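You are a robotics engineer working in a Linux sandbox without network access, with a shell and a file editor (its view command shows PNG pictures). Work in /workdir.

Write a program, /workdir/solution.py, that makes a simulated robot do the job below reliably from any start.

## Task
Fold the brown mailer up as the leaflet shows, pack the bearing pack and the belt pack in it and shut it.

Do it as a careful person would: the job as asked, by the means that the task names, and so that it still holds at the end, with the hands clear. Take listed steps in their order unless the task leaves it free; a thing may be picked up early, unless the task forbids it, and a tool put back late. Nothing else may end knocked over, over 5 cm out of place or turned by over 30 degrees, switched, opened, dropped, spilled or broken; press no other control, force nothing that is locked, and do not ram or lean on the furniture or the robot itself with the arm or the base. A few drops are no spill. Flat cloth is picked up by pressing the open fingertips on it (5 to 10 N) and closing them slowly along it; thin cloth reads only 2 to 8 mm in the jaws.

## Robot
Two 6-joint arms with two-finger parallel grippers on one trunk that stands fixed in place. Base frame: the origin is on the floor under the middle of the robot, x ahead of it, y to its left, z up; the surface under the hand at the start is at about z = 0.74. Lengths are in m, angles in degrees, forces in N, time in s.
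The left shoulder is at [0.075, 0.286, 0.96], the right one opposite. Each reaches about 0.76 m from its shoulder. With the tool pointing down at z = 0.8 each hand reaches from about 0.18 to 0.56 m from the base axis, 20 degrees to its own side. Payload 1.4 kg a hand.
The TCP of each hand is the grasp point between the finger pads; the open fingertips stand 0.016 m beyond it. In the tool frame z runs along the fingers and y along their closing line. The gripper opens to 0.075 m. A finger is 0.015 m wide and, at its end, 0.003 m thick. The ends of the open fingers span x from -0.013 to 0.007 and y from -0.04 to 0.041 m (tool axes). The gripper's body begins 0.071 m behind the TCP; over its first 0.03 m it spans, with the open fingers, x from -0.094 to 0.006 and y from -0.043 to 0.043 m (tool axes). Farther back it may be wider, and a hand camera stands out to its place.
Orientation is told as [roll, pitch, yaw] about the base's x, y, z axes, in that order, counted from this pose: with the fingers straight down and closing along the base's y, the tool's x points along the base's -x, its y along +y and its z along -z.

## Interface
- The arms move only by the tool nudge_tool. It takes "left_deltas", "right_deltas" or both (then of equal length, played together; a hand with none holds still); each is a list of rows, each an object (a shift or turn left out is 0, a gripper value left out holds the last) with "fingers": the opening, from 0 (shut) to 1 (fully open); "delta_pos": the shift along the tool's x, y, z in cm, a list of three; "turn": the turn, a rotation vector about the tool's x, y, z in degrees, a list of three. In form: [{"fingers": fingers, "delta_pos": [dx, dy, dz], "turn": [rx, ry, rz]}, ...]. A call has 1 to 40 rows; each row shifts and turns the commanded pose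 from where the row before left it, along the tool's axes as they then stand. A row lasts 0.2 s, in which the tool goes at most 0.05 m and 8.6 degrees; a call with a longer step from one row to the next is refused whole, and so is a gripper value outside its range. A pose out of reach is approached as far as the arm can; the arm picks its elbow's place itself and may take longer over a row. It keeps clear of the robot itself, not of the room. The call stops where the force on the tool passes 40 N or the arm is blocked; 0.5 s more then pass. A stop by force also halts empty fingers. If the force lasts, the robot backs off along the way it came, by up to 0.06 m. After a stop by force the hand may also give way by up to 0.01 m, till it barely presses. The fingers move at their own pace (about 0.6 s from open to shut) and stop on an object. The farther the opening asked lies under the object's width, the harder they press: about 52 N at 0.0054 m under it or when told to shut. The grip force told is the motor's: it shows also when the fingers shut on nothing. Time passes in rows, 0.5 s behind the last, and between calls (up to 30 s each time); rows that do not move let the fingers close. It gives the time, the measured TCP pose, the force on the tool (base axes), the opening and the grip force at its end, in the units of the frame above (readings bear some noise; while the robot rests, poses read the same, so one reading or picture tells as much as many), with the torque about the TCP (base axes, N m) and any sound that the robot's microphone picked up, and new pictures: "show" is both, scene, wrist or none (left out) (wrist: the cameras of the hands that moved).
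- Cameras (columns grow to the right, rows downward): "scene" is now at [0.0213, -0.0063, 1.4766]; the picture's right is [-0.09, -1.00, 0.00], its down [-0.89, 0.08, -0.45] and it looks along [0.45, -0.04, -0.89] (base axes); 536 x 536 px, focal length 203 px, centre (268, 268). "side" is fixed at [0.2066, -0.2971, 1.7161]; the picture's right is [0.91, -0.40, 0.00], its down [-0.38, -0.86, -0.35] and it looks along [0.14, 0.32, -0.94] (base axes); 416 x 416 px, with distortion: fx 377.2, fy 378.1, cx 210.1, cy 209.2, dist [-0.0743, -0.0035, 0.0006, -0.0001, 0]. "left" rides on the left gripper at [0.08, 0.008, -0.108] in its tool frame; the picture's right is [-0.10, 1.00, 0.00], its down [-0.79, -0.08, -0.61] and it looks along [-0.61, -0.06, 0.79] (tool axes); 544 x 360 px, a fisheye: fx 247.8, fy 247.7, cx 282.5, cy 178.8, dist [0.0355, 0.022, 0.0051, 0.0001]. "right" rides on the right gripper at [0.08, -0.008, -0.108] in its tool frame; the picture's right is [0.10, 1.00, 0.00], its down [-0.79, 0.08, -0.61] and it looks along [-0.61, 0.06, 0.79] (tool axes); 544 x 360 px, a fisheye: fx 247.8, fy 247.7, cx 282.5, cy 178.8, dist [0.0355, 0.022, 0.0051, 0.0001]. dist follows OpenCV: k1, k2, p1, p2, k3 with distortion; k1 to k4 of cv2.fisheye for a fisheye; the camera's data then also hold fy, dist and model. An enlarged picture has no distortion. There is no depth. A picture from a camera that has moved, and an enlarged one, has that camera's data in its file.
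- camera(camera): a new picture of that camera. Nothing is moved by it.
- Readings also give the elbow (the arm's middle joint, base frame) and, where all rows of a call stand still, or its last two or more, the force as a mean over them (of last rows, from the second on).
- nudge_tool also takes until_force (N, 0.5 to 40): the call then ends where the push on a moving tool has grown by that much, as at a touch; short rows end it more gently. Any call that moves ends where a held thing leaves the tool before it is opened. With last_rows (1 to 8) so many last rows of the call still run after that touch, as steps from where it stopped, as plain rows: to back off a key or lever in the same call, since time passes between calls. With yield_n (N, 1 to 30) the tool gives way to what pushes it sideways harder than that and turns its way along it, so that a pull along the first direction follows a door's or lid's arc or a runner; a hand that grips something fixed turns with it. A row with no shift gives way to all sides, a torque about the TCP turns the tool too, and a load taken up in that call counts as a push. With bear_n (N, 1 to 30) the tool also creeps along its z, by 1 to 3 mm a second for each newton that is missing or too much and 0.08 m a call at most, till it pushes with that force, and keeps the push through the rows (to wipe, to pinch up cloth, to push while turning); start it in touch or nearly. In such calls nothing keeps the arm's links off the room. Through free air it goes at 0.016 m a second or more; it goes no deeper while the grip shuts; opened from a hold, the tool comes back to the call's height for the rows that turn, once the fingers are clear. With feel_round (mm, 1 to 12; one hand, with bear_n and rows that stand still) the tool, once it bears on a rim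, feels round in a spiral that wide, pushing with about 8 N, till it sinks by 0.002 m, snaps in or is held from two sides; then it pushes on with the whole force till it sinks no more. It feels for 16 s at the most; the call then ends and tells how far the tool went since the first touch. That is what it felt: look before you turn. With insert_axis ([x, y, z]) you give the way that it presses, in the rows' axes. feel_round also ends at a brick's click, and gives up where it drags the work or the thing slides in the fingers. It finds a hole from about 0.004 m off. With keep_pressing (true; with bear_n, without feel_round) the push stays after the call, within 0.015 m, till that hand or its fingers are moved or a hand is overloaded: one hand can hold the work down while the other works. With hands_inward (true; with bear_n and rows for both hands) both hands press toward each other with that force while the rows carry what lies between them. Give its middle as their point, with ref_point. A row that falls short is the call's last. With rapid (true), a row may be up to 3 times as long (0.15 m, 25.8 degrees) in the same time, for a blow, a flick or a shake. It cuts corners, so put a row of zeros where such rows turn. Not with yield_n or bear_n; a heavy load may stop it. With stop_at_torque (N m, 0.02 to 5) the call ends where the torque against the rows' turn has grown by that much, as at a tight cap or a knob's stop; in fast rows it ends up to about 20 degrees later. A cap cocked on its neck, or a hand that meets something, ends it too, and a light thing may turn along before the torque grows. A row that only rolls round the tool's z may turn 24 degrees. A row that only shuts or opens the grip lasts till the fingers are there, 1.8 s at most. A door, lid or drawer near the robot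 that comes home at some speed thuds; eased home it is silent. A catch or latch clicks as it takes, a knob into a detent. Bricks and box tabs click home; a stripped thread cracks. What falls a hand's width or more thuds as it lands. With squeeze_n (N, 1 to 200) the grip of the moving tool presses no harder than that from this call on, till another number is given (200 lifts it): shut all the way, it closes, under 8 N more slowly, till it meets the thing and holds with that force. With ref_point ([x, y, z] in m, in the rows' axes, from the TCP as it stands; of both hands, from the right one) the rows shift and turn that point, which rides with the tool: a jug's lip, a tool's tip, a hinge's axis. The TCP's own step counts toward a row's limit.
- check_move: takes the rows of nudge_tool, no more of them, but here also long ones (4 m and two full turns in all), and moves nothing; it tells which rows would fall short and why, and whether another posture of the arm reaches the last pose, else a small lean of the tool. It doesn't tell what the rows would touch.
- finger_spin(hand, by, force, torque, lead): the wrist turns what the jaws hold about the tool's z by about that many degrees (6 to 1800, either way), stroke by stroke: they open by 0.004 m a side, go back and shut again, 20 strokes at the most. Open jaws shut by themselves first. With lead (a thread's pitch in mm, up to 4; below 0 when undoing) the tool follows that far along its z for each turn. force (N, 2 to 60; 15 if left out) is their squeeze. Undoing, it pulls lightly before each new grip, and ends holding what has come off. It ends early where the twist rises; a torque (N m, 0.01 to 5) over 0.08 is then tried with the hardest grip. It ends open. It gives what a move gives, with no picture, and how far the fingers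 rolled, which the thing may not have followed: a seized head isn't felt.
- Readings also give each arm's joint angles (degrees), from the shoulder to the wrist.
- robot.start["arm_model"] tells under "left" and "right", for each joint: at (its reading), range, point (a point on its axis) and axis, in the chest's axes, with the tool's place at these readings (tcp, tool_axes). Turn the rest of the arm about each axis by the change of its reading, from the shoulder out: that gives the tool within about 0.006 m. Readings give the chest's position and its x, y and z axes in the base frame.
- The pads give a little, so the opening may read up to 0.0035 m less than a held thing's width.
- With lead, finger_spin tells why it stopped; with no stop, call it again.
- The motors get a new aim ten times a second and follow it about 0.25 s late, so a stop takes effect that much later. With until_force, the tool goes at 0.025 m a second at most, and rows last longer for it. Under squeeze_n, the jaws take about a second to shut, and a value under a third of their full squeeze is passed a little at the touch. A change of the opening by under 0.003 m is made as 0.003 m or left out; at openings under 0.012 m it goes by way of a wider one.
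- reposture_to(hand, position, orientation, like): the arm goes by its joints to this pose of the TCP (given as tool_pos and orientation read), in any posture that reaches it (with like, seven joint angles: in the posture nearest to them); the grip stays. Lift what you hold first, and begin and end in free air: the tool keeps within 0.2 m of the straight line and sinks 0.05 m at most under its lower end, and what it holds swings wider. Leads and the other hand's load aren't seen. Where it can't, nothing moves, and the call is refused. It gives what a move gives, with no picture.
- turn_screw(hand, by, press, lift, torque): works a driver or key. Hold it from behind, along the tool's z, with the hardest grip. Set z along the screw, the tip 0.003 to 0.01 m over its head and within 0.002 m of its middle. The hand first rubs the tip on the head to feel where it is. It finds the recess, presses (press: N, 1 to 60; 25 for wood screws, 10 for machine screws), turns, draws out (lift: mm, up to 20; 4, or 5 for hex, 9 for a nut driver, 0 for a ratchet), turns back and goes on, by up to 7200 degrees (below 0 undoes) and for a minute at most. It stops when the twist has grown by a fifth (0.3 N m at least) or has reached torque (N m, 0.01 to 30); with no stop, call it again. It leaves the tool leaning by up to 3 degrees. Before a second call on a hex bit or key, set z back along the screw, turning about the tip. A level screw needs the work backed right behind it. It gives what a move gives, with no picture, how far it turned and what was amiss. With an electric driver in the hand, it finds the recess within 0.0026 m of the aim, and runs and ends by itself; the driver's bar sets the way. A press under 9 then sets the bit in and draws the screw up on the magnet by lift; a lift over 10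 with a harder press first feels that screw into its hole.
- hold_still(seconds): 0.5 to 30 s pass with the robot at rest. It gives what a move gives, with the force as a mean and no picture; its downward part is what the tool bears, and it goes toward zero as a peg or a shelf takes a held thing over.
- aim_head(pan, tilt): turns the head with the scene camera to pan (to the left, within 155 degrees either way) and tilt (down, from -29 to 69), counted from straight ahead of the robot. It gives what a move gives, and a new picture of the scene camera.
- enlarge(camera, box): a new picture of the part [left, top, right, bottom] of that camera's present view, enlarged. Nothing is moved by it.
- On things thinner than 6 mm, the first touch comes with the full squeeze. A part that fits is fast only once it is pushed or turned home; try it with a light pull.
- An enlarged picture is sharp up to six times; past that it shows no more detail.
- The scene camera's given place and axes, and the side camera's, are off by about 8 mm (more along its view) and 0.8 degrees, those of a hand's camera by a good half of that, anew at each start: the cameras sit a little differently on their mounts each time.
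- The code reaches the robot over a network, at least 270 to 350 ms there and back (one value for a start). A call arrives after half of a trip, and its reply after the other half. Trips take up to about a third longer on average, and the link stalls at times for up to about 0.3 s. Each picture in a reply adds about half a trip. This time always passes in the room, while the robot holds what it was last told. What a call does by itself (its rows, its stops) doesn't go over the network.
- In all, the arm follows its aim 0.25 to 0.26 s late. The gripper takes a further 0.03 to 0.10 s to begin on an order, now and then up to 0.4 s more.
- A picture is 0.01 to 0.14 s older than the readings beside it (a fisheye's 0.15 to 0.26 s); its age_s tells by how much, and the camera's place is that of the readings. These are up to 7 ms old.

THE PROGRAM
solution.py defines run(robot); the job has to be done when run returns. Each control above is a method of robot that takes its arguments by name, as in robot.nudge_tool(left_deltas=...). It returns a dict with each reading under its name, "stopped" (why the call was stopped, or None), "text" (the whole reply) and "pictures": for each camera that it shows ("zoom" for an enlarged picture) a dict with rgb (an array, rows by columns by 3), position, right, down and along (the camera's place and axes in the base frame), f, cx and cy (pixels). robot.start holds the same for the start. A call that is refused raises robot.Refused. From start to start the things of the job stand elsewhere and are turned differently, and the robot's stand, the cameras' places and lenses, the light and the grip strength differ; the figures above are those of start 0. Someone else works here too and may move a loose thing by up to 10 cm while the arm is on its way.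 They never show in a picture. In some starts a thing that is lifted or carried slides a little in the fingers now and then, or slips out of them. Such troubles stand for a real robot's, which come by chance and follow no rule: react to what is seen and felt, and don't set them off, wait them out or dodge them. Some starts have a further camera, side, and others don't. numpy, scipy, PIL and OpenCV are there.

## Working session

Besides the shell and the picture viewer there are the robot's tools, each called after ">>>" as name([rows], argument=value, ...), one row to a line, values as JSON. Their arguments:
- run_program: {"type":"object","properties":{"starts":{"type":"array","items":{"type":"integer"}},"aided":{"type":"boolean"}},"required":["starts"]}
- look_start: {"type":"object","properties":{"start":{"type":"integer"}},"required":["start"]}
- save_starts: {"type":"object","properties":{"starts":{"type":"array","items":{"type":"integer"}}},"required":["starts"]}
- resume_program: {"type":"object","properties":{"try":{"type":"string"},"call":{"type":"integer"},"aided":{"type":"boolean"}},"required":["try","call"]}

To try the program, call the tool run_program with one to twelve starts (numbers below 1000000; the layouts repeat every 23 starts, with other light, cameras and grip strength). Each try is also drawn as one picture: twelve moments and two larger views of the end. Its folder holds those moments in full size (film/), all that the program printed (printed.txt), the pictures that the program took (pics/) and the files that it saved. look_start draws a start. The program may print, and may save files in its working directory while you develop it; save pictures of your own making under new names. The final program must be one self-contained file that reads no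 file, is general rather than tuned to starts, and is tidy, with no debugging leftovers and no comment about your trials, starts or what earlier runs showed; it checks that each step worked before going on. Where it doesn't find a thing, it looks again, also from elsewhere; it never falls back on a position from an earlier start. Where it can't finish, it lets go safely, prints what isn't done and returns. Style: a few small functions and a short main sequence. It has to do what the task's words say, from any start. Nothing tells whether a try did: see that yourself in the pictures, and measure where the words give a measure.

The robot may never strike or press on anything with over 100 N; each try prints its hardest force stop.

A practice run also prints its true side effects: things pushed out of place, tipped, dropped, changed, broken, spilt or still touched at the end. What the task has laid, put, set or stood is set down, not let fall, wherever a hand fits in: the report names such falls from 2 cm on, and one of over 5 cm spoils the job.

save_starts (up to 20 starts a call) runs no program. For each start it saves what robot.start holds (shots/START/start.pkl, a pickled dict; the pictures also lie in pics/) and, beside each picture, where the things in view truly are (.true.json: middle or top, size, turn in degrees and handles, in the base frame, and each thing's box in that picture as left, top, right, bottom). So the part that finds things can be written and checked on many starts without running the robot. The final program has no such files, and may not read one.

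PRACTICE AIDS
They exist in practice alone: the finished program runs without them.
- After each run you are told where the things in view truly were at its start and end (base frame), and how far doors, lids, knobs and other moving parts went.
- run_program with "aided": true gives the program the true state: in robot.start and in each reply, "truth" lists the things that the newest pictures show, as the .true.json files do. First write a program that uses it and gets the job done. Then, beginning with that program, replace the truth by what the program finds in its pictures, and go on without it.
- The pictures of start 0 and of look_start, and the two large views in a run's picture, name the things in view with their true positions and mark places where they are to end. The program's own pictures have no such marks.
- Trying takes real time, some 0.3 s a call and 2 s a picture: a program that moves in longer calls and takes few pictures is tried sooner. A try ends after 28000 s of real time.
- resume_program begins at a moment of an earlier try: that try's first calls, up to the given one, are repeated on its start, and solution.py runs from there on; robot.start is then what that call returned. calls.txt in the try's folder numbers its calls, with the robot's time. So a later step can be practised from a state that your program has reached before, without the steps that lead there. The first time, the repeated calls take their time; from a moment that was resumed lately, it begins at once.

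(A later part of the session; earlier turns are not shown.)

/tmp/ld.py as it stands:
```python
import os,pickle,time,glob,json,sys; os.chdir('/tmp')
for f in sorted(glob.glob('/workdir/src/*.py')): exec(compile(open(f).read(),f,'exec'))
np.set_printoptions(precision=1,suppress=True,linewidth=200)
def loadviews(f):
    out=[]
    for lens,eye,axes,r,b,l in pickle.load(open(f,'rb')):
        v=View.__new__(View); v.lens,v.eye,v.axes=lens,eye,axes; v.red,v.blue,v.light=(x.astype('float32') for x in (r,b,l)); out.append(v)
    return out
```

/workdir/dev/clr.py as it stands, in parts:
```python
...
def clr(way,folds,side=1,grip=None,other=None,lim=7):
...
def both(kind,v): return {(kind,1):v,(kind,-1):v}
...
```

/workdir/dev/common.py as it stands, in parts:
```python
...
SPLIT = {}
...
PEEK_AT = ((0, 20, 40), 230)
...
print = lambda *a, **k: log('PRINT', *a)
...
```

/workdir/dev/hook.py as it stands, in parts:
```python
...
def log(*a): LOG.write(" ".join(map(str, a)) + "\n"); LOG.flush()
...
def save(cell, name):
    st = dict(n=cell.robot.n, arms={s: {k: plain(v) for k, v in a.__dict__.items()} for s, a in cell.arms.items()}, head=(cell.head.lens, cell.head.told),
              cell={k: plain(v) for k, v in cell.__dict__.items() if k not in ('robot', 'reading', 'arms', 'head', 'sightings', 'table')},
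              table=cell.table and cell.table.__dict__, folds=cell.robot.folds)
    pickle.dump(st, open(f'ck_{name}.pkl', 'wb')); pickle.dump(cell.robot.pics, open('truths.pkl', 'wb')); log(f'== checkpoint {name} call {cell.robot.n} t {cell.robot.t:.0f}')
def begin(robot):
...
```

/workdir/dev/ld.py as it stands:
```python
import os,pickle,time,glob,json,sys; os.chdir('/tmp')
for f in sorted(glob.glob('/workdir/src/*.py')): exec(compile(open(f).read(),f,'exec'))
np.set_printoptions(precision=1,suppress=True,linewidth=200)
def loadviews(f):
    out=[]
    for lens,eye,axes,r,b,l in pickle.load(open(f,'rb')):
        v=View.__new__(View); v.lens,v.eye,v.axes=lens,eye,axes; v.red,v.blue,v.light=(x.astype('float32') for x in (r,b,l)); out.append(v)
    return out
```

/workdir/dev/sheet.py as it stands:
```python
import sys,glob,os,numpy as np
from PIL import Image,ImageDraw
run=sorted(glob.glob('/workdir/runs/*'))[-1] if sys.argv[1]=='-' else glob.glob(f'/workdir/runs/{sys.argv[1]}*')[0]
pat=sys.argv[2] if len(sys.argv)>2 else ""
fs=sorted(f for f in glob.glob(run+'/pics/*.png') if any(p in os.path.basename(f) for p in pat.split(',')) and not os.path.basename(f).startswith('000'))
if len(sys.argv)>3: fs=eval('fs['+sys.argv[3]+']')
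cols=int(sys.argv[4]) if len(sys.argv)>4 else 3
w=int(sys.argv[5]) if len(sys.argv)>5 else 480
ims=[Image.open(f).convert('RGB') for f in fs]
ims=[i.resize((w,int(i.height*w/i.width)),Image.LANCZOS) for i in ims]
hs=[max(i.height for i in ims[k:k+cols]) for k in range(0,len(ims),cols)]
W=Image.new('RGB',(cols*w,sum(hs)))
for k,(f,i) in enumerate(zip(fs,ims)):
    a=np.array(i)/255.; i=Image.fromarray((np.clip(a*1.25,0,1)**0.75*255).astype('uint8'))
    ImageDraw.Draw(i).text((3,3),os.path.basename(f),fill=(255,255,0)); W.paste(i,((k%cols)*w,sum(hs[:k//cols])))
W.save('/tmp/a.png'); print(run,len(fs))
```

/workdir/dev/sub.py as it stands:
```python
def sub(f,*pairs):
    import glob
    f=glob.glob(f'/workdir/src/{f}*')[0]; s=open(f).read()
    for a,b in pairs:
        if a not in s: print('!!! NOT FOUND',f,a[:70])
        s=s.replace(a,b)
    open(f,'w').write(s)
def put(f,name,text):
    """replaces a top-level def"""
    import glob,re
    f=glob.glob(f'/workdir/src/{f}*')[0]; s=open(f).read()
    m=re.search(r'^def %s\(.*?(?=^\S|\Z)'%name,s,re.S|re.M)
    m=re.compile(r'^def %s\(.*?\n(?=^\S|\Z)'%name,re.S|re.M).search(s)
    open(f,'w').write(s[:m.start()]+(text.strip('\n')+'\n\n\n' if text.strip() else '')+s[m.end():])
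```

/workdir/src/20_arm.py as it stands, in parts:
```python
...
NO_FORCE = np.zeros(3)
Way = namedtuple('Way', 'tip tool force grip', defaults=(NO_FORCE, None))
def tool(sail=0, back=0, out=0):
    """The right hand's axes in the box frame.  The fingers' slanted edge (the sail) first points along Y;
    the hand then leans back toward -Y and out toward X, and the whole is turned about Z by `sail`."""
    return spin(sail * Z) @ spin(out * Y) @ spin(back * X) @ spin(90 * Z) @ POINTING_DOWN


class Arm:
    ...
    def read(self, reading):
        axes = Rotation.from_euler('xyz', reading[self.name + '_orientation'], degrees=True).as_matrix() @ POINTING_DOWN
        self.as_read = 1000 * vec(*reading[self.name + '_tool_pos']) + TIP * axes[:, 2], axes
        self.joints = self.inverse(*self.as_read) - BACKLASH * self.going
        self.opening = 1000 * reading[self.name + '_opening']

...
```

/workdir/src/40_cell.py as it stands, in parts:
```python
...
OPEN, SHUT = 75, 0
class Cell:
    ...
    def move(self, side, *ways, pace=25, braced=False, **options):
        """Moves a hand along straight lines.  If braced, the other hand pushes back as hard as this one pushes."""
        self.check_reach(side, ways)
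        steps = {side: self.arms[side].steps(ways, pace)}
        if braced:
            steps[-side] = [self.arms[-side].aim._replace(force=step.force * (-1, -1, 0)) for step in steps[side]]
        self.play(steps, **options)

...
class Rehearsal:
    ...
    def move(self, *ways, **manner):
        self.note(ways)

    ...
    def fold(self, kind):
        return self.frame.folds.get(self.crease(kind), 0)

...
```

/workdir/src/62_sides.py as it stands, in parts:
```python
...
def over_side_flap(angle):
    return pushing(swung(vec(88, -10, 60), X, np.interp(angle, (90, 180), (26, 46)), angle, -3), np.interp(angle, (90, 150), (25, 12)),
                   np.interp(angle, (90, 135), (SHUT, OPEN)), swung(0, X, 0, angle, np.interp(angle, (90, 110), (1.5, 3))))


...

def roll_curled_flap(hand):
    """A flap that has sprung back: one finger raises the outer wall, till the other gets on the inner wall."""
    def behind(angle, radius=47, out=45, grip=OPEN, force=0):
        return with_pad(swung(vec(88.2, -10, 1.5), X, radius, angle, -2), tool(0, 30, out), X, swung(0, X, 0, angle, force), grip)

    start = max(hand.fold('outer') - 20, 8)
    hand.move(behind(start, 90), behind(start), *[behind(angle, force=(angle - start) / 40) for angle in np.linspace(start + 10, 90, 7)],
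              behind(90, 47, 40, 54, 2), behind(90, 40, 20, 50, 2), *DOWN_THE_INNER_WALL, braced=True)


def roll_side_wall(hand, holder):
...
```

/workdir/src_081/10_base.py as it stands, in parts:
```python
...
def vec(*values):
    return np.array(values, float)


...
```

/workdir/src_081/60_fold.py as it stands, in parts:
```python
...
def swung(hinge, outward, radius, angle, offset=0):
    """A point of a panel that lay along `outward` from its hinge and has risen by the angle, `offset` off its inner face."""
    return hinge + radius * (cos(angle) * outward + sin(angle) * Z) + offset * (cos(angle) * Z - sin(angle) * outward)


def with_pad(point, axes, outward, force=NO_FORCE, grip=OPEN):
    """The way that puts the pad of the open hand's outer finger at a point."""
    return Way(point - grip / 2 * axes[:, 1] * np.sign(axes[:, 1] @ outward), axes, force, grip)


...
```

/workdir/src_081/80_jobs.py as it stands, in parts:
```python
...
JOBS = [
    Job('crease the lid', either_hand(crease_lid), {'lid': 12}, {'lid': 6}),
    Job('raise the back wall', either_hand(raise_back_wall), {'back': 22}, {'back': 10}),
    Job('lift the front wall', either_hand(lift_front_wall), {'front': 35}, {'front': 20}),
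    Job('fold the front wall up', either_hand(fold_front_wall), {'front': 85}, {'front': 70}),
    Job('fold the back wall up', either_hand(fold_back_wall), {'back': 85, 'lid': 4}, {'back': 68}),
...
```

View /tmp/a.png

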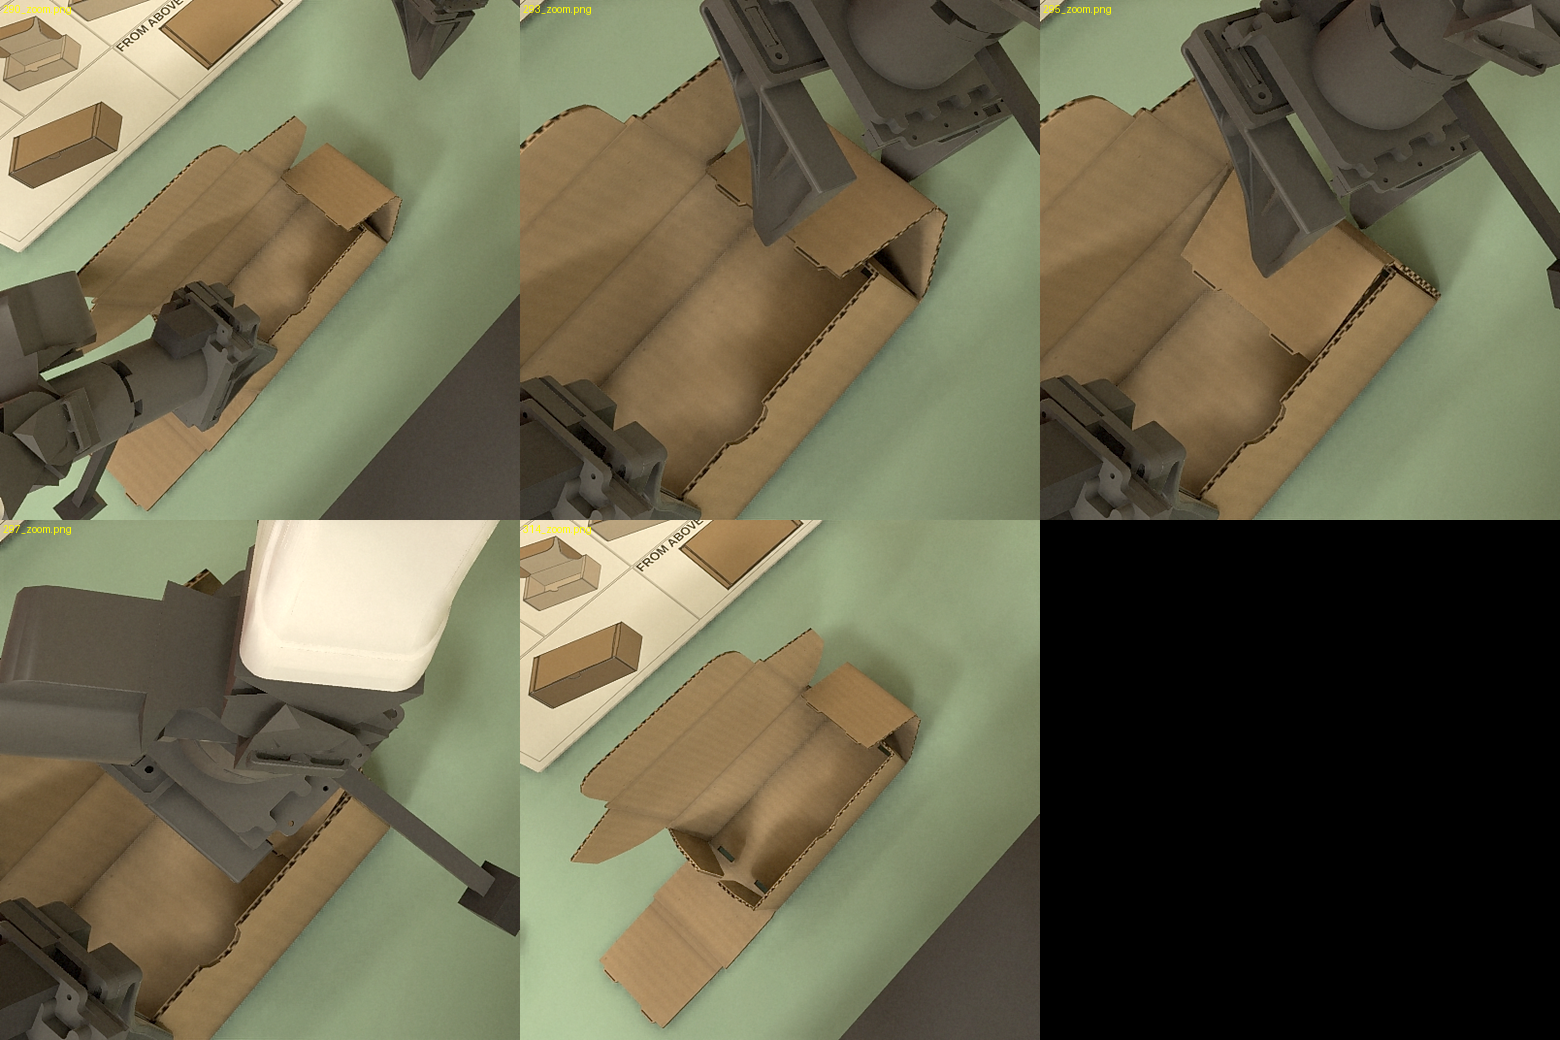

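```bash
cd /workdir && cat > /tmp/e.py <<'EOF'
exec(open('/workdir/dev/sub.py').read())
put('62','roll_curled_flap','''def roll_curled_flap(hand):
    """A flap that has sprung back: one finger raises the outer wall and keeps it up, while the other strokes the inner wall down."""
    def behind(angle, radius=47, out=45, grip=OPEN, push=0, down=0):
        return with_pad(swung(vec(88.2, -10, 1.5), X, radius, angle, -2), tool(0, 30, out), X, swung(0, X, 0, angle, push) - down * Z, grip)

    start = max(hand.fold('outer') - 20, 8)
    hand.move(behind(start, 90), behind(start), *[behind(angle, push=(angle - start) / 40) for angle in np.linspace(start + 10, 90, 7)],
              behind(90, 47, 40, 50, 2), behind(90, 47, 32, 34, 2), braced=True)
    hand.move(behind(90, 45, 25, 34, 2, 1), behind(90, 34, 15, 34, 0.5, 3), behind(90, 24, 5, 31, 0, 2), pace=10, braced=True)
''')
EOF
python3 /tmp/e.py && cat > dev/a.py <<'EOF'
SPLIT['roll_curled_flap'] = 9; PEEK_AT = ((60, 0, 40), 130)
def run(robot):
    cell = begin(robot)
    try: log(fold(cell, JOBS[8:])); save(cell, 'j8')
    except Failed as e: log('FAILED', e)
EOF
python3 dev/mk.py dev/a.py 081_start4 j7 | tail -3; for s in 1 4 6; do echo == $s; grep -E "TRUE|^--" runs/081_start$s/log.txt | grep -E "lid=|ER=|EL=|^--|front=" | cut -c1-170 | head -42; done
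```

```text
resume 081_start4 call 217
dry run: worst margin 5 ('right', array([55., 84., 30.])) lowest body [37, 'right', array([183., -10.,  15.])]
== 1
-- crease the lid crease_lid 1 5
  [64] TRUE back=0 lid=8
-- raise the back wall raise_back_wall 1 7
  [73] TRUE [0.348, -0.041, 0.741] -37.0 tilt 0 back=23 lid=12 tuck=1
-- lift the front wall lift_front_wall -1 6
-- lift the front wall lift_front_wall -1 6
  [91] TRUE [0.348, -0.041, 0.742] -37.0 tilt 0 back=18 front=13 lid=11
-- lift the front wall lift_front_wall -1 6
  [102] TRUE [0.349, -0.041, 0.742] -37.0 tilt 0 back=17 front=29
-- fold the front wall up fold_front_wall -1 7
  [112] TRUE [0.35, -0.04, 0.742] -37.0 tilt 0 back=18 front=80 frontEL=-24 frontER=-24
-- fold the back wall up fold_back_wall 1 17
  [129] TRUE backER=-16
-- fold two ears in fold_ears 1 12
  [133] TRUE [0.372, 0.0, 0.742] -1.0 tilt 0 back=85 front=87 lid=8 backEL=-22
  [146] TRUE backER=78 frontER=85
-- fold two ears in fold_ears -1 12
  [163] TRUE [0.364, 0.001, 0.741] 0.0 tilt 0 backEL=78 frontEL=85
-- lift a side flap lift_side_flap 1 11
-- roll a side wall in roll_side_wall 1 12
  [194] TRUE [0.234, -0.224, 0.893] 0.0 tilt 28 back=82 front=84 backER=89 frontER=89 innerR=101 outerR=90 rimR=78
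  [203] TRUE [0.236, -0.216, 0.903] 0.0 tilt 20 back=87 front=87 rimR=79
  [210] TRUE [0.236, -0.217, 0.902] 1.0 tilt 20 back=87 lid=8
  [212] TRUE back=87 front=88
  [261] TRUE back=88 front=88
  [308] TRUE [0.24, -0.215, 0.906] 2.0 tilt 21 back=88 lid=6
  [329] TRUE [0.244, -0.215, 0.909] 2.0 tilt 20 back=88 backEL=77
  [360] TRUE [0.242, -0.217, 0.913] 3.0 tilt 18 back=88 lid=2 innerR=105
  [367] TRUE [0.242, -0.217, 0.913] 1.0 tilt 16 back=88 lid=-1 innerR=107 rimR=73
  [374] TRUE [0.249, -0.216, 0.916] 1.0 tilt 9 back=88 lid=-11 frontEL=84 innerR=109 rimR=72
  [381] TRUE [0.25, -0.216, 0.916] 1.0 tilt 5 back=87 lid=-16
  [388] TRUE [0.249, -0.216, 0.916] 0.0 tilt 6 back=86 lid=-14
  [389] TRUE back=85 lid=-13
  [395] TRUE [0.25, -0.217, 0.92] 1.0 tilt 5 back=82 lid=-8 innerR=110 rimR=70
  [402] TRUE [0.251, -0.216, 0.92] 0.0 tilt 6 back=81 lid=-6 innerR=115 rimR=65
  [409] TRUE [0.253, -0.218, 0.92] 0.0 tilt 6 back=81 lid=-5 innerR=119 rimR=60
  [416] TRUE [0.255, -0.216, 0.923] 0.0 tilt 3 back=80 lid=-10
  [423] TRUE [0.25, -0.215, 0.923] 1.0 tilt 1 back=80 lid=-13
  [437] TRUE [0.253, -0.214, 0.926] 1.0 tilt 1 back=80 lid=-14
  [465] TRUE [0.248, -0.217, 0.918] -3.0 tilt 3 back=80 lid=-11 rimR=60
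  [472] TRUE [0.255, -0.212, 0.925] 1.0 tilt 1 back=80 lid=-14
  [486] TRUE [0.25, -0.223, 0.92] -2.0 tilt 3 back=80 front=88 outerL=-2
== 4
-- crease the lid crease_lid -1 4
  [101] TRUE [0.365, 0.04, 0.742] 37.0 tilt 0 back=-0 lid=8
-- raise the back wall raise_back_wall -1 8
  [110] TRUE [0.362, 0.036, 0.742] 40.0 tilt 0 back=23 lid=12 tuck=1
-- lift the front wall lift_front_wall 1 11
  [121] TRUE [0.363, 0.037, 0.741] 41.0 tilt 0 back=17 front=6
-- lift the front wall lift_front_wall 1 12
  [132] TRUE [0.365, 0.038, 0.741] 41.0 tilt 0 back=17 lid=11
-- lift the front wall lift_front_wall 1 12
  [143] TRUE [0.365, 0.039, 0.742] 41.0 tilt 0 back=17 front=21
-- fold the front wall up fold_front_wall 1 9
  [153] TRUE [0.366, 0.039, 0.742] 41.0 tilt 0 back=17 frontEL=-21 frontER=-21
  [160] TRUE [0.384, 0.045, 0.741] 2.0 tilt 0 front=79
-- fold the back wall up fold_back_wall -1 16
  [170] TRUE [0.383, 0.045, 0.742] 2.0 tilt 0 front=73 backEL=-12 frontEL=-19
-- fold two ears in fold_ears 1 15
  [174] TRUE [0.381, 0.044, 0.742] 3.0 tilt 0 back=84 front=87 lid=16
  [187] TRUE [0.381, 0.044, 0.741] 3.0 tilt 0 front=80 frontER=84
-- fold two ears in fold_ears -1 9
  [191] TRUE [0.377, 0.045, 0.741] 3.0 tilt 0 back=72 front=88 backER=78
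  [204] TRUE front=80 backEL=78 frontEL=83
-- lift a side flap lift_side_flap 1 13
  [208] TRUE [0.373, 0.044, 0.742] 4.0 tilt 0 back=70 front=87
  [217] TRUE [0.382, 0.052, 0.741] 5.0 tilt 0 front=80 innerR=1 rimR=1
-- roll a side wall in roll_side_wall 1 16
  [221] TRUE [0.379, 0.052, 0.742] 6.0 tilt 0 back=72 front=87 outerR=31
  [246] TRUE [0.376, 0.048, 0.741] 5.0 tilt 0 lid=15 frontER=90 rimR=72
-- roll a side wall in roll_side_wall 1 14
  [250] TRUE [0.371, 0.047, 0.742] 5.0 tilt 0 back=82 front=88 innerR=107
  [275] TRUE [0.368, 0.042, 0.741] 4.0 tilt 0 front=89 rimR=73
-- roll a side wall in roll_side_wall 1 11
  [279] TRUE [0.364, 0.041, 0.742] 5.0 tilt 0 back=82 front=92 backER=80 frontER=88 innerR=64
  [304] TRUE [0.364, 0.035, 0.741] 3.0 tilt 0 frontER=84 innerR=63 rimR=41
-- roll a side wall in roll_side_wall 1 9
  [308] TRUE [0.363, 0.034, 0.742] 3.0 tilt 0 back=81 front=86 backER=78
== 6
-- crease the lid crease_lid 1 7
  [70] TRUE back=-0 lid=8
-- raise the back wall raise_back_wall 1 7
  [79] TRUE [0.365, -0.042, 0.742] -40.0 tilt 0 back=23 lid=12 tuck=1
-- lift the front wall lift_front_wall -1 12
  [90] TRUE [0.366, -0.043, 0.742] -40.0 tilt 0 back=17 front=14
-- lift the front wall lift_front_wall -1 12
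  [101] TRUE [0.365, -0.043, 0.742] -41.0 tilt 0 back=16 front=29
-- fold the front wall up fold_front_wall -1 12
  [111] TRUE [0.366, -0.042, 0.742] -41.0 tilt 0 back=17 front=80 lid=12 frontEL=-27 frontER=-27
-- fold the back wall up fold_back_wall 1 14
  [128] TRUE backEL=-21
-- fold two ears in fold_ears 1 14
  [132] TRUE [0.389, 0.014, 0.742] 0.0 tilt 0 back=85 front=88 lid=9
  [145] TRUE [0.389, 0.014, 0.741] 0.0 tilt 0 backER=82 frontER=83
-- fold two ears in fold_ears -1 14
  [162] TRUE [0.386, 0.015, 0.741] 0.0 tilt 0 backEL=79 frontEL=83
-- lift a side flap lift_side_flap 1 15
-- roll a side wall in roll_side_wall 1 17
  [198] TRUE [0.392, 0.015, 0.741] 1.0 tilt 0 frontER=89 innerR=97 outerR=90 rimR=82
-- lift a side flap lift_side_flap -1 16
  [202] TRUE [0.391, 0.015, 0.742] 1.0 tilt 0 back=88 front=91 backER=89
  [211] TRUE [0.395, 0.009, 0.741] 0.0 tilt 0 backEL=81 frontEL=86 innerL=1 outerL=32 rimL=1
-- roll a side wall in roll_side_wall -1 17
  [229] TRUE [0.393, 0.017, 0.741] 2.0 tilt 0 backEL=90 frontEL=90 innerL=98 outerL=90 rimL=81 wingL=-1
  [238] TRUE back=90 lid=8 tuck=0
-- belt pack reach_berths -1 20
-- belt pack reach_berths -1 20
-- belt pack reach_berths 1 20
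-- bearing pack reach_berths -1 20
-- fold the tuck flap fold_tuck 1 5
  [305] TRUE [0.402, 0.016, 0.742] 2.0 tilt 0 back=90 lid=9 tuck=-1
-- fold the tuck flap fold_tuck 1 4
  [322] TRUE [0.4, 0.016, 0.742] 1.0 tilt 0 back=90 lid=7 tuck=48
-- fold the tuck flap fold_tuck 1 4
  [339] TRUE [0.399, 0.017, 0.742] 1.0 tilt 0 back=90 lid=4 tuck=50
  [359] TRUE [0.449, 0.06, 0.741] 0.0 tilt 0 lid=2 tuck=52
-- fold the tuck flap fold_tuck 1 13
-- fold the wings fold_wings 1 16
  [404] TRUE [0.446, 0.053, 0.741] 0.0 tilt 0 lid=23 tuck=52 wingL=104
-- shut the lid shut_lid -1 15
  [416] TRUE [0.443, 0.054, 0.741] -1.0 tilt 0 front=89 lid=91 tuck=88
```

>>> resume_program(try="081_start4", call=217, aided=true)

```text
start 4: the program ran to its end; ended at 764 s after 46 calls; force stops 0; side effects: none; picture: runs/087_start4/film.png
truly, at the start (base frame, m): brown mailer middle [0.427, -0.028, 0.741], turned -148.0 degrees; bearing pack middle [0.457, 0.254, 0.748], turned 90.0 degrees; brown mailer inside top [0.43, -0.032, 0.743], turned -148.0 degrees; belt pack middle [0.4, -0.311, 0.748], turned -91.0 degrees; silicone sock middle [0.273, 0.498, 0.75], turned -90.0 degrees; brown mailer right back ear middle [0.379, -0.154, 0.741], turned to 0.0 degrees (shut 90.0, open 0.0); brown mailer right lid wing middle [0.431, -0.218, 0.741], turned to 0.0 degrees (shut 90.0, open 0.0); brown mailer right inner wall middle [0.274, -0.125, 0.741], turned to 0.0 degrees (shut 90.0, open 0.0); brown mailer right wall top middle [0.301, -0.108, 0.741], turned to 0.0 degrees (shut 90.0, open 0.0); brown mailer right outer wall middle [0.328, -0.091, 0.741], turned to -0.0 degrees (shut 90.0, open 0.0); brown mailer back wall middle [0.471, -0.097, 0.741],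 turned to -0.0 degrees (shut 90.0, open 0.0); brown mailer lid middle [0.514, -0.165, 0.741], turned to -0.0 degrees (shut 90.0, open 0.0); scrap tray middle [0.513, 0.368, 0.751], turned -90.0 degrees; brown mailer right front ear middle [0.293, -0.018, 0.741], turned to -0.0 degrees (shut 90.0, open 0.0); brown mailer tuck flap middle [0.554, -0.229, 0.741], turned to -0.0 degrees (shut 90.0, open 0.0); brown mailer front wall middle [0.384, 0.04, 0.741], turned to 0.0 degrees (shut 90.0, open 0.0)
truly, at the end (base frame, m): brown mailer middle [0.382, 0.046, 0.741], turned -85.0 degrees; bearing pack middle [0.327, 0.409, 0.748], turned -123.0 degrees; brown mailer inside top [0.386, 0.047, 0.743], turned -85.0 degrees; belt pack middle [0.281, -0.362, 0.748], turned -86.0 degrees; brown mailer left inner wall middle [0.367, 0.227, 0.743], turned to 0.1 degrees (shut 90.0, open 0.0); brown mailer left front ear middle [0.34, 0.131, 0.773], turned to 82.8 degrees (shut 90.0, open 0.0); brown mailer left wall top middle [0.369, 0.196, 0.742], turned to 0.1 degrees (shut 90.0, open 0.0); brown mailer left lid wing middle [0.429, 0.149, 0.85], turned to -0.0 degrees (shut 90.0, open 0.0); silicone sock middle [0.273, 0.498, 0.75], turned -90.0 degrees; brown mailer left outer wall middle [0.372, 0.164, 0.742], turned to 0.6 degrees (shut 90.0, open 0.0); brown mailer left back ear middle [0.409, 0.139, 0.772], turned to 77.9 degrees (shut 90.0, open 0.0); brown mailer right wall top middle [0.393, -0.078, 0.79], turned to 40.6 degrees (shut 90.0, open 0.0); brown mailer tuck flap middle [0.428, 0.05, 0.925], turned to 0.7 degrees (shut 90.0, open 0.0); brown mailer right inner wall middle [0.391, -0.051, 0.803], turned to 68.9 degrees (shut 90.0, open 0.0); brown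 mailer front wall middle [0.325, 0.042, 0.77], turned to 79.9 degrees (shut 90.0, open 0.0); brown mailer right front ear middle [0.355, -0.043, 0.773], turned to 84.1 degrees (shut 90.0, open 0.0)
truly, parts that move: brown mailer right back ear turns from 90 (shut) to 0 (open) degrees: 0 at the start, 0 to 89.8 on the way, 79.9 at the end; brown mailer right lid wing turns from 90 (shut) to 0 (open) degrees: 0 at the start, 0 to 0 on the way, -0 at the end; brown mailer right inner wall turns from 90 (shut) to 0 (open) degrees: 0 at the start, 0 to 116.2 on the way, 68.9 at the end; brown mailer right wall top turns from 90 (shut) to 0 (open) degrees: 0 at the start, 0 to 76 on the way, 40.6 at the end; brown mailer right outer wall turns from 90 (shut) to 0 (open) degrees: -0 at the start, -0 to 90.3 on the way, 51.6 at the end; brown mailer back wall turns from 90 (shut) to 0 (open) degrees: -0 at the start, -0 to 87.4 on the way, 81.5 at the end; brown mailer lid turns from 90 (shut) to 0 (open) degrees: -0 at the start, -0 to 15.7 on the way, 15.4 at the end; brown mailer right front ear turns from 90 (shut) to 0 (open) degrees: -0 at the start, -0 to 89.7 on the way, 84.1 at the end
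```

```bash
cd /workdir && tail -n +26 $(ls -d runs/* | tail -1)/log.txt
```

```text
238 709s r aim [225. -10. 115.] err [ 2.4 -1.8 -3.2] F [ 1.  7. -2.] o 0.0 
  [239] TRUE [0.381, 0.047, 0.743] 5.0 tilt 1 back=81 front=89 frontER=86 innerR=67 outerL=1 rimR=41
  seen [374.7  47.  744.7] 5.5 lid=16 back=81 outerR=53 rimR=37 innerR=71
240 712s r aim [165.  84.  66.] err [-1.2 -2.1 -2.2] F [  0. -10.   1.] o 0.0 
241 720s r aim [225. -10. 115.] err [-1.2 -1.2  0.1] F [ 1.  6. -2.] o 0.0 
  [242] TRUE [0.381, 0.048, 0.743] 5.0 tilt 1 back=87
  seen [374.4  47.5 744.7] 5.3 outerR=49 rimR=43 innerR=67
243 726s r aim [ 64. -10.  75.] err [ 1.2 -0.4 -2.2] F [ 3.  1. -5.] o 75.0 
243 726s l aim [-42. -53.  34.] err [-0.9  0.4 -0.4] F [-1. -2.  1.] o 2.7 g 55
  [244] TRUE [0.382, 0.048, 0.743] 5.0 tilt 1 backER=88 frontER=89 outerR=84
245 728s r aim [ 76. -10.  58.] err [-3.1 -0.1  2.4] F [ 2. -0. -4.] o 33.7 
245 728s l aim [-42. -53.  34.] err [-1.6  1.2 -0.6] F [-2. -2.  2.] o 2.7 g 55
  [246] TRUE [0.384, 0.051, 0.742] 6.0 tilt 1 backER=90 outerR=90
247 732s r aim [ 75. -10.  27.] err [ 2.9 -6.6 -6.9] F [ 5. -5.  2.] o 30.8 
247 732s l aim [-42. -53.  34.] err [-3.1  1.9 -0.8] F [-0. -1.  1.] o 2.7 g 56
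  [248] TRUE [0.383, 0.051, 0.742] 6.0 tilt 0 back=85 innerR=101 outerR=88 rimR=60
249 734s r aim [75. -6. 27.] err [-2.7 -4.4 -0.3] F [ 4. -6.  2.] o 30.8 
250 736s r aim [84. -6. 32.] err [-1.9 -4.  -3.4] F [-7.  4. -3.] o 12.0 
251 739s r aim [84. -6. 12.] err [  1.2 -10.1  -8. ] F [-1.  1.  8.] o 12.0 
252 740s r aim [77. -6. 14.] err [-1.9 -2.9  0.1] F [ 5. -4.  1.] o 26.2 
253 742s r aim [85. -6. 32.] err [ 1.9 -4.5 -5.3] F [-7.  4. -3.] o 8.8 g 20
254 744s r aim [85. -6. 12.] err [  0.6 -12.3  -7.7] F [-3.  1.  8.] o 9.9 
255 746s r aim [77. -6. 14.] err [-0.7 -3.6 -0. ] F [ 4. -4.  2.] o 26.3 
256 748s r aim [85. -6. 32.] err [ 6.1 -5.6 -7.7] F [-8.  5. -5.] o 8.5 g 31
257 750s r aim [85. -6. 12.] err [ 0.9 -9.4 -2.8] F [-5. -0. 12.] o 8.5 g 31
258 752s r aim [77. -6. 14.] err [ 5.7 -5.9 -2.3] F [ 4. -3.  2.] o 25.8 
259 754s r aim [ 72.  -6. 105.] err [1.4 3.  0.1] F [ 0.  1. -4.] o 35.8 
261 759s l aim [-54. -61.  94.] err [-0.2 -0.2 -0.9] F [ 1. -0. -4.] o 35.6 
  [263] TRUE [0.382, 0.046, 0.741] 5.0 tilt 0 front=80 frontER=84 innerR=69 rimR=41
  seen [374.9  45.7 744.7] 4.8 back=82 outerR=51 rimR=40 innerR=69
False
== checkpoint j8 call 263 t 763
```

```bash
cd /workdir && cat dev/clr.py | head -40; python3 dev/sheet.py 087 zoom 5:9 2 700
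```

```text
exec(open('/tmp/ld.py').read())
from scipy.spatial import cKDTree, ConvexHull
def hullpts(P,sp=3):
    P=np.array(P,float); out=[]
    for s in ConvexHull(P).simplices:
        a,b,c=P[s]; n=int(max(np.linalg.norm(a-b),np.linalg.norm(a-c),np.linalg.norm(b-c))/sp)+1
        out+=[a+(b-a)*i/n+(c-a)*j/n for i in range(n+1) for j in range(n+1-i)]
    return np.unique(np.round(np.array(out)/2)*2,axis=0)
def boxp(x,y,z): return [(a,b,c) for a in x for b in y for c in z]
LV=[(0,-6,2),(12,-15,3),(27,-28,5),(45,-45,13),(58,-65,20),(68,-94,25),(86,-94,37)]
def lev(d,xs,t): return [(6,0,-d),(xs,0,-d),(6,t*.6,-d),(max(xs/2,-25),t,-d),(xs,min(t,3+max(d-50,0)),-d)]
FING=np.vstack([hullpts(lev(*a)+lev(*b),2.5) for a,b in zip(LV,LV[1:])])
BODY={'base':hullpts(boxp((-90,6),(-57,57),(-86,-112)),4),'cam':np.vstack([hullpts(boxp((72,104),(-22,14),(-110,-145)),4),hullpts(boxp((6,90),(-8,4),(-118,-128)),4)]),
 'wrist':hullpts([(-44+33*cos(a),33*sin(a),z) for a in range(0,360,45) for z in (-112,-215)],5)}
def parts(way,grip):
    f=np.vstack([FING+(0,grip/2,0),(FING+(0,grip/2,0))*(1,-1,1)])
    P={'tip':f[f[:,2]>-13],'finger':f[(f[:,2]<=-13)&(f[:,2]>-50)],'sail':f[f[:,2]<=-50],**BODY}
    return {k:way.tip+v@way.tool.T for k,v in P.items()}
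PP={n:np.c_[(np.argwhere(STENCILS[n][::4,::4])[:,::-1]*4-600)/2.,np.zeros(STENCILS[n][::4,::4].sum())] for n in PANELS}
B0=Box((0,0,0),90)
def nm(k): return k if isinstance(k,str) else k[0].replace(' ear','E')+'RL'[k[1]<0]
def clr(way,folds,side=1,grip=None,other=None,lim=7):
    g=way.grip if grip is None else grip; P=parts(placed(B0,side,way),g or 0); out=[]
    for n,(ax,o) in Box((0,0,0),90,folds).frames().items():
        T=cKDTree(PP[n]@ax.T+o)
        for k,p in P.items():
            d,i=T.query(p,distance_upper_bound=lim+1.5); j=d.argmin()
            if d[j]<lim+1.5: out.append(f'{k}-{nm(n)} {d[j]-1.5:.0f}')
    for k,p in P.items():
        if k not in('tip','finger') and p[:,2].min()<18: out.append(f'{k}-TABLE {p[:,2].min():.0f}')
    if other is not None:
        Q=np.vstack(list(parts(placed(B0,-side,other),other.grip or 0).values())); d=cKDTree(Q).query(np.vstack(list(P.values())),distance_upper_bound=40)[0].min()
        if d<40: out.append(f'HANDS {d:.0f}')
    return ', '.join(out)
def both(kind,v): return {(kind,1):v,(kind,-1):v}
from scipy.ndimage import distance_transform_edt
DM={n:(distance_transform_edt(~STENCILS[n])/2).astype('float32') for n in PANELS}
def thin(p,sp): return p[np.unique(np.round(p/sp).astype(int),axis=0,return_index=True)[1]]
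FT=thin(FING,4); BT=thin(np.vstack(list(BODY.values())),7)
def gap(way,folds,skip=(),grip=None,dmin=0,frames=None):
/workdir/runs/087_start4 4
```

View /tmp/a.png

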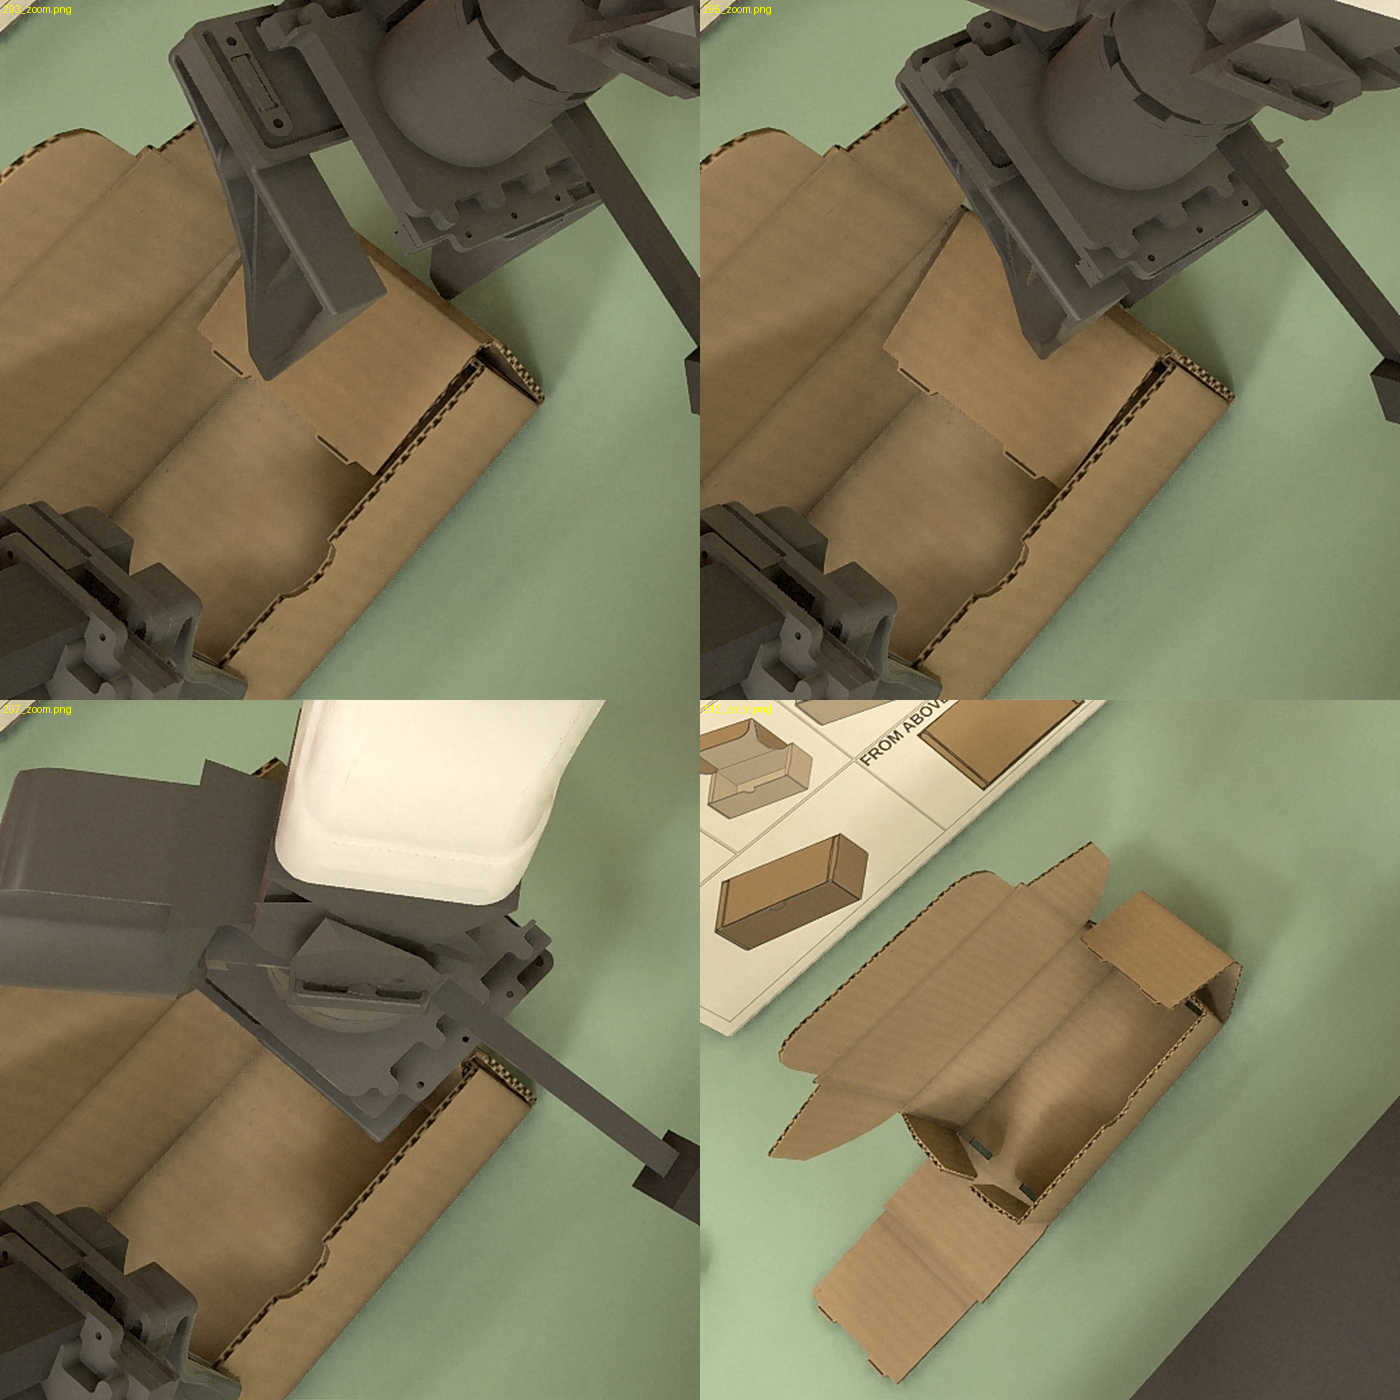

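```bash
cd /workdir && cp dev/ld.py /tmp/ld.py && cat > /tmp/c1.py <<'EOF'
exec(open('/workdir/dev/clr.py').read())
for lid in (9,15,20):
  F={'back':87,'lid':lid,'front':90,**both('back ear',88),**both('front ear',88),('outer',1):90,('rim',1):80,('inner',1):100}
  print('lid',lid)
  for nm_,w in [('curl45',with_pad(swung(vec(88.2,-10,1.5),X,45,90,-2),tool(0,30,25),X,NO_FORCE,34)),('curl24',with_pad(swung(vec(88.2,-10,1.5),X,24,90,-2),tool(0,30,5),X,NO_FORCE,31)),
      ('a32',Way(vec(79,-6,32),tool(0,33),grip=22)),('a12',Way(vec(84,-6,12),tool(0,33),grip=12)),('a105',Way(vec(72,-6,70),tool(0,33),grip=36)),('over120',over_side_flap(120)),('over160',over_side_flap(160))]:
    print('  ',nm_,', '.join(p for p in clr(w,F,lim=16).split(', ') if any(k in p for k in('lid','wing','tuck','-front ','-back '))))
EOF
python3 /tmp/c1.py
```

```text
lid 9
   curl45 sail-lid 11, sail-tuck 11, base-tuck 16, sail-wingR 13
   curl24 finger-front 14, sail-front 14, sail-lid 9, sail-wingR 9
   a32 sail-lid 10, sail-wingR 10
   a12 finger-front 14, sail-front 6, sail-lid 12, sail-wingR 12
   a105 sail-tuck 6
   over120 
   over160 sail-tuck 12
lid 15
   curl45 sail-lid 6, sail-tuck 4, base-tuck 3, sail-wingR 7
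   curl24 finger-front 14, sail-front 14, sail-lid 1, base-lid 9, sail-tuck 7, base-tuck 11, sail-wingR 1, base-wingR 10
   a32 sail-lid 1, base-lid 11, sail-tuck 7, base-tuck 12, sail-wingR 1, base-wingR 12
   a12 finger-front 14, sail-front 6, sail-lid 5, base-lid 15, sail-wingR 5, base-wingR 15
   a105 sail-lid 8, sail-tuck -1, base-tuck 3
   over120 sail-tuck 14
   over160 sail-tuck -1, base-tuck 10
lid 20
   curl45 sail-lid 3, sail-tuck 1, base-tuck -0, sail-wingR 2
   curl24 finger-front 14, sail-front 14, sail-lid -1, base-lid 1, sail-tuck 3, base-tuck 2, sail-wingR -1, base-wingR 2
   a32 sail-lid -1, base-lid 3, sail-tuck -0, base-tuck 3, sail-wingR -1, base-wingR 6
   a12 finger-front 14, sail-front 6, sail-lid -0, base-lid 8, base-tuck 14, sail-wingR -0, base-wingR 8
   a105 sail-lid 3, sail-tuck -1, base-tuck -1, wrist-tuck 14, sail-wingR 12
   over120 sail-tuck 11
   over160 sail-lid 13, sail-tuck -1, base-tuck -1
```

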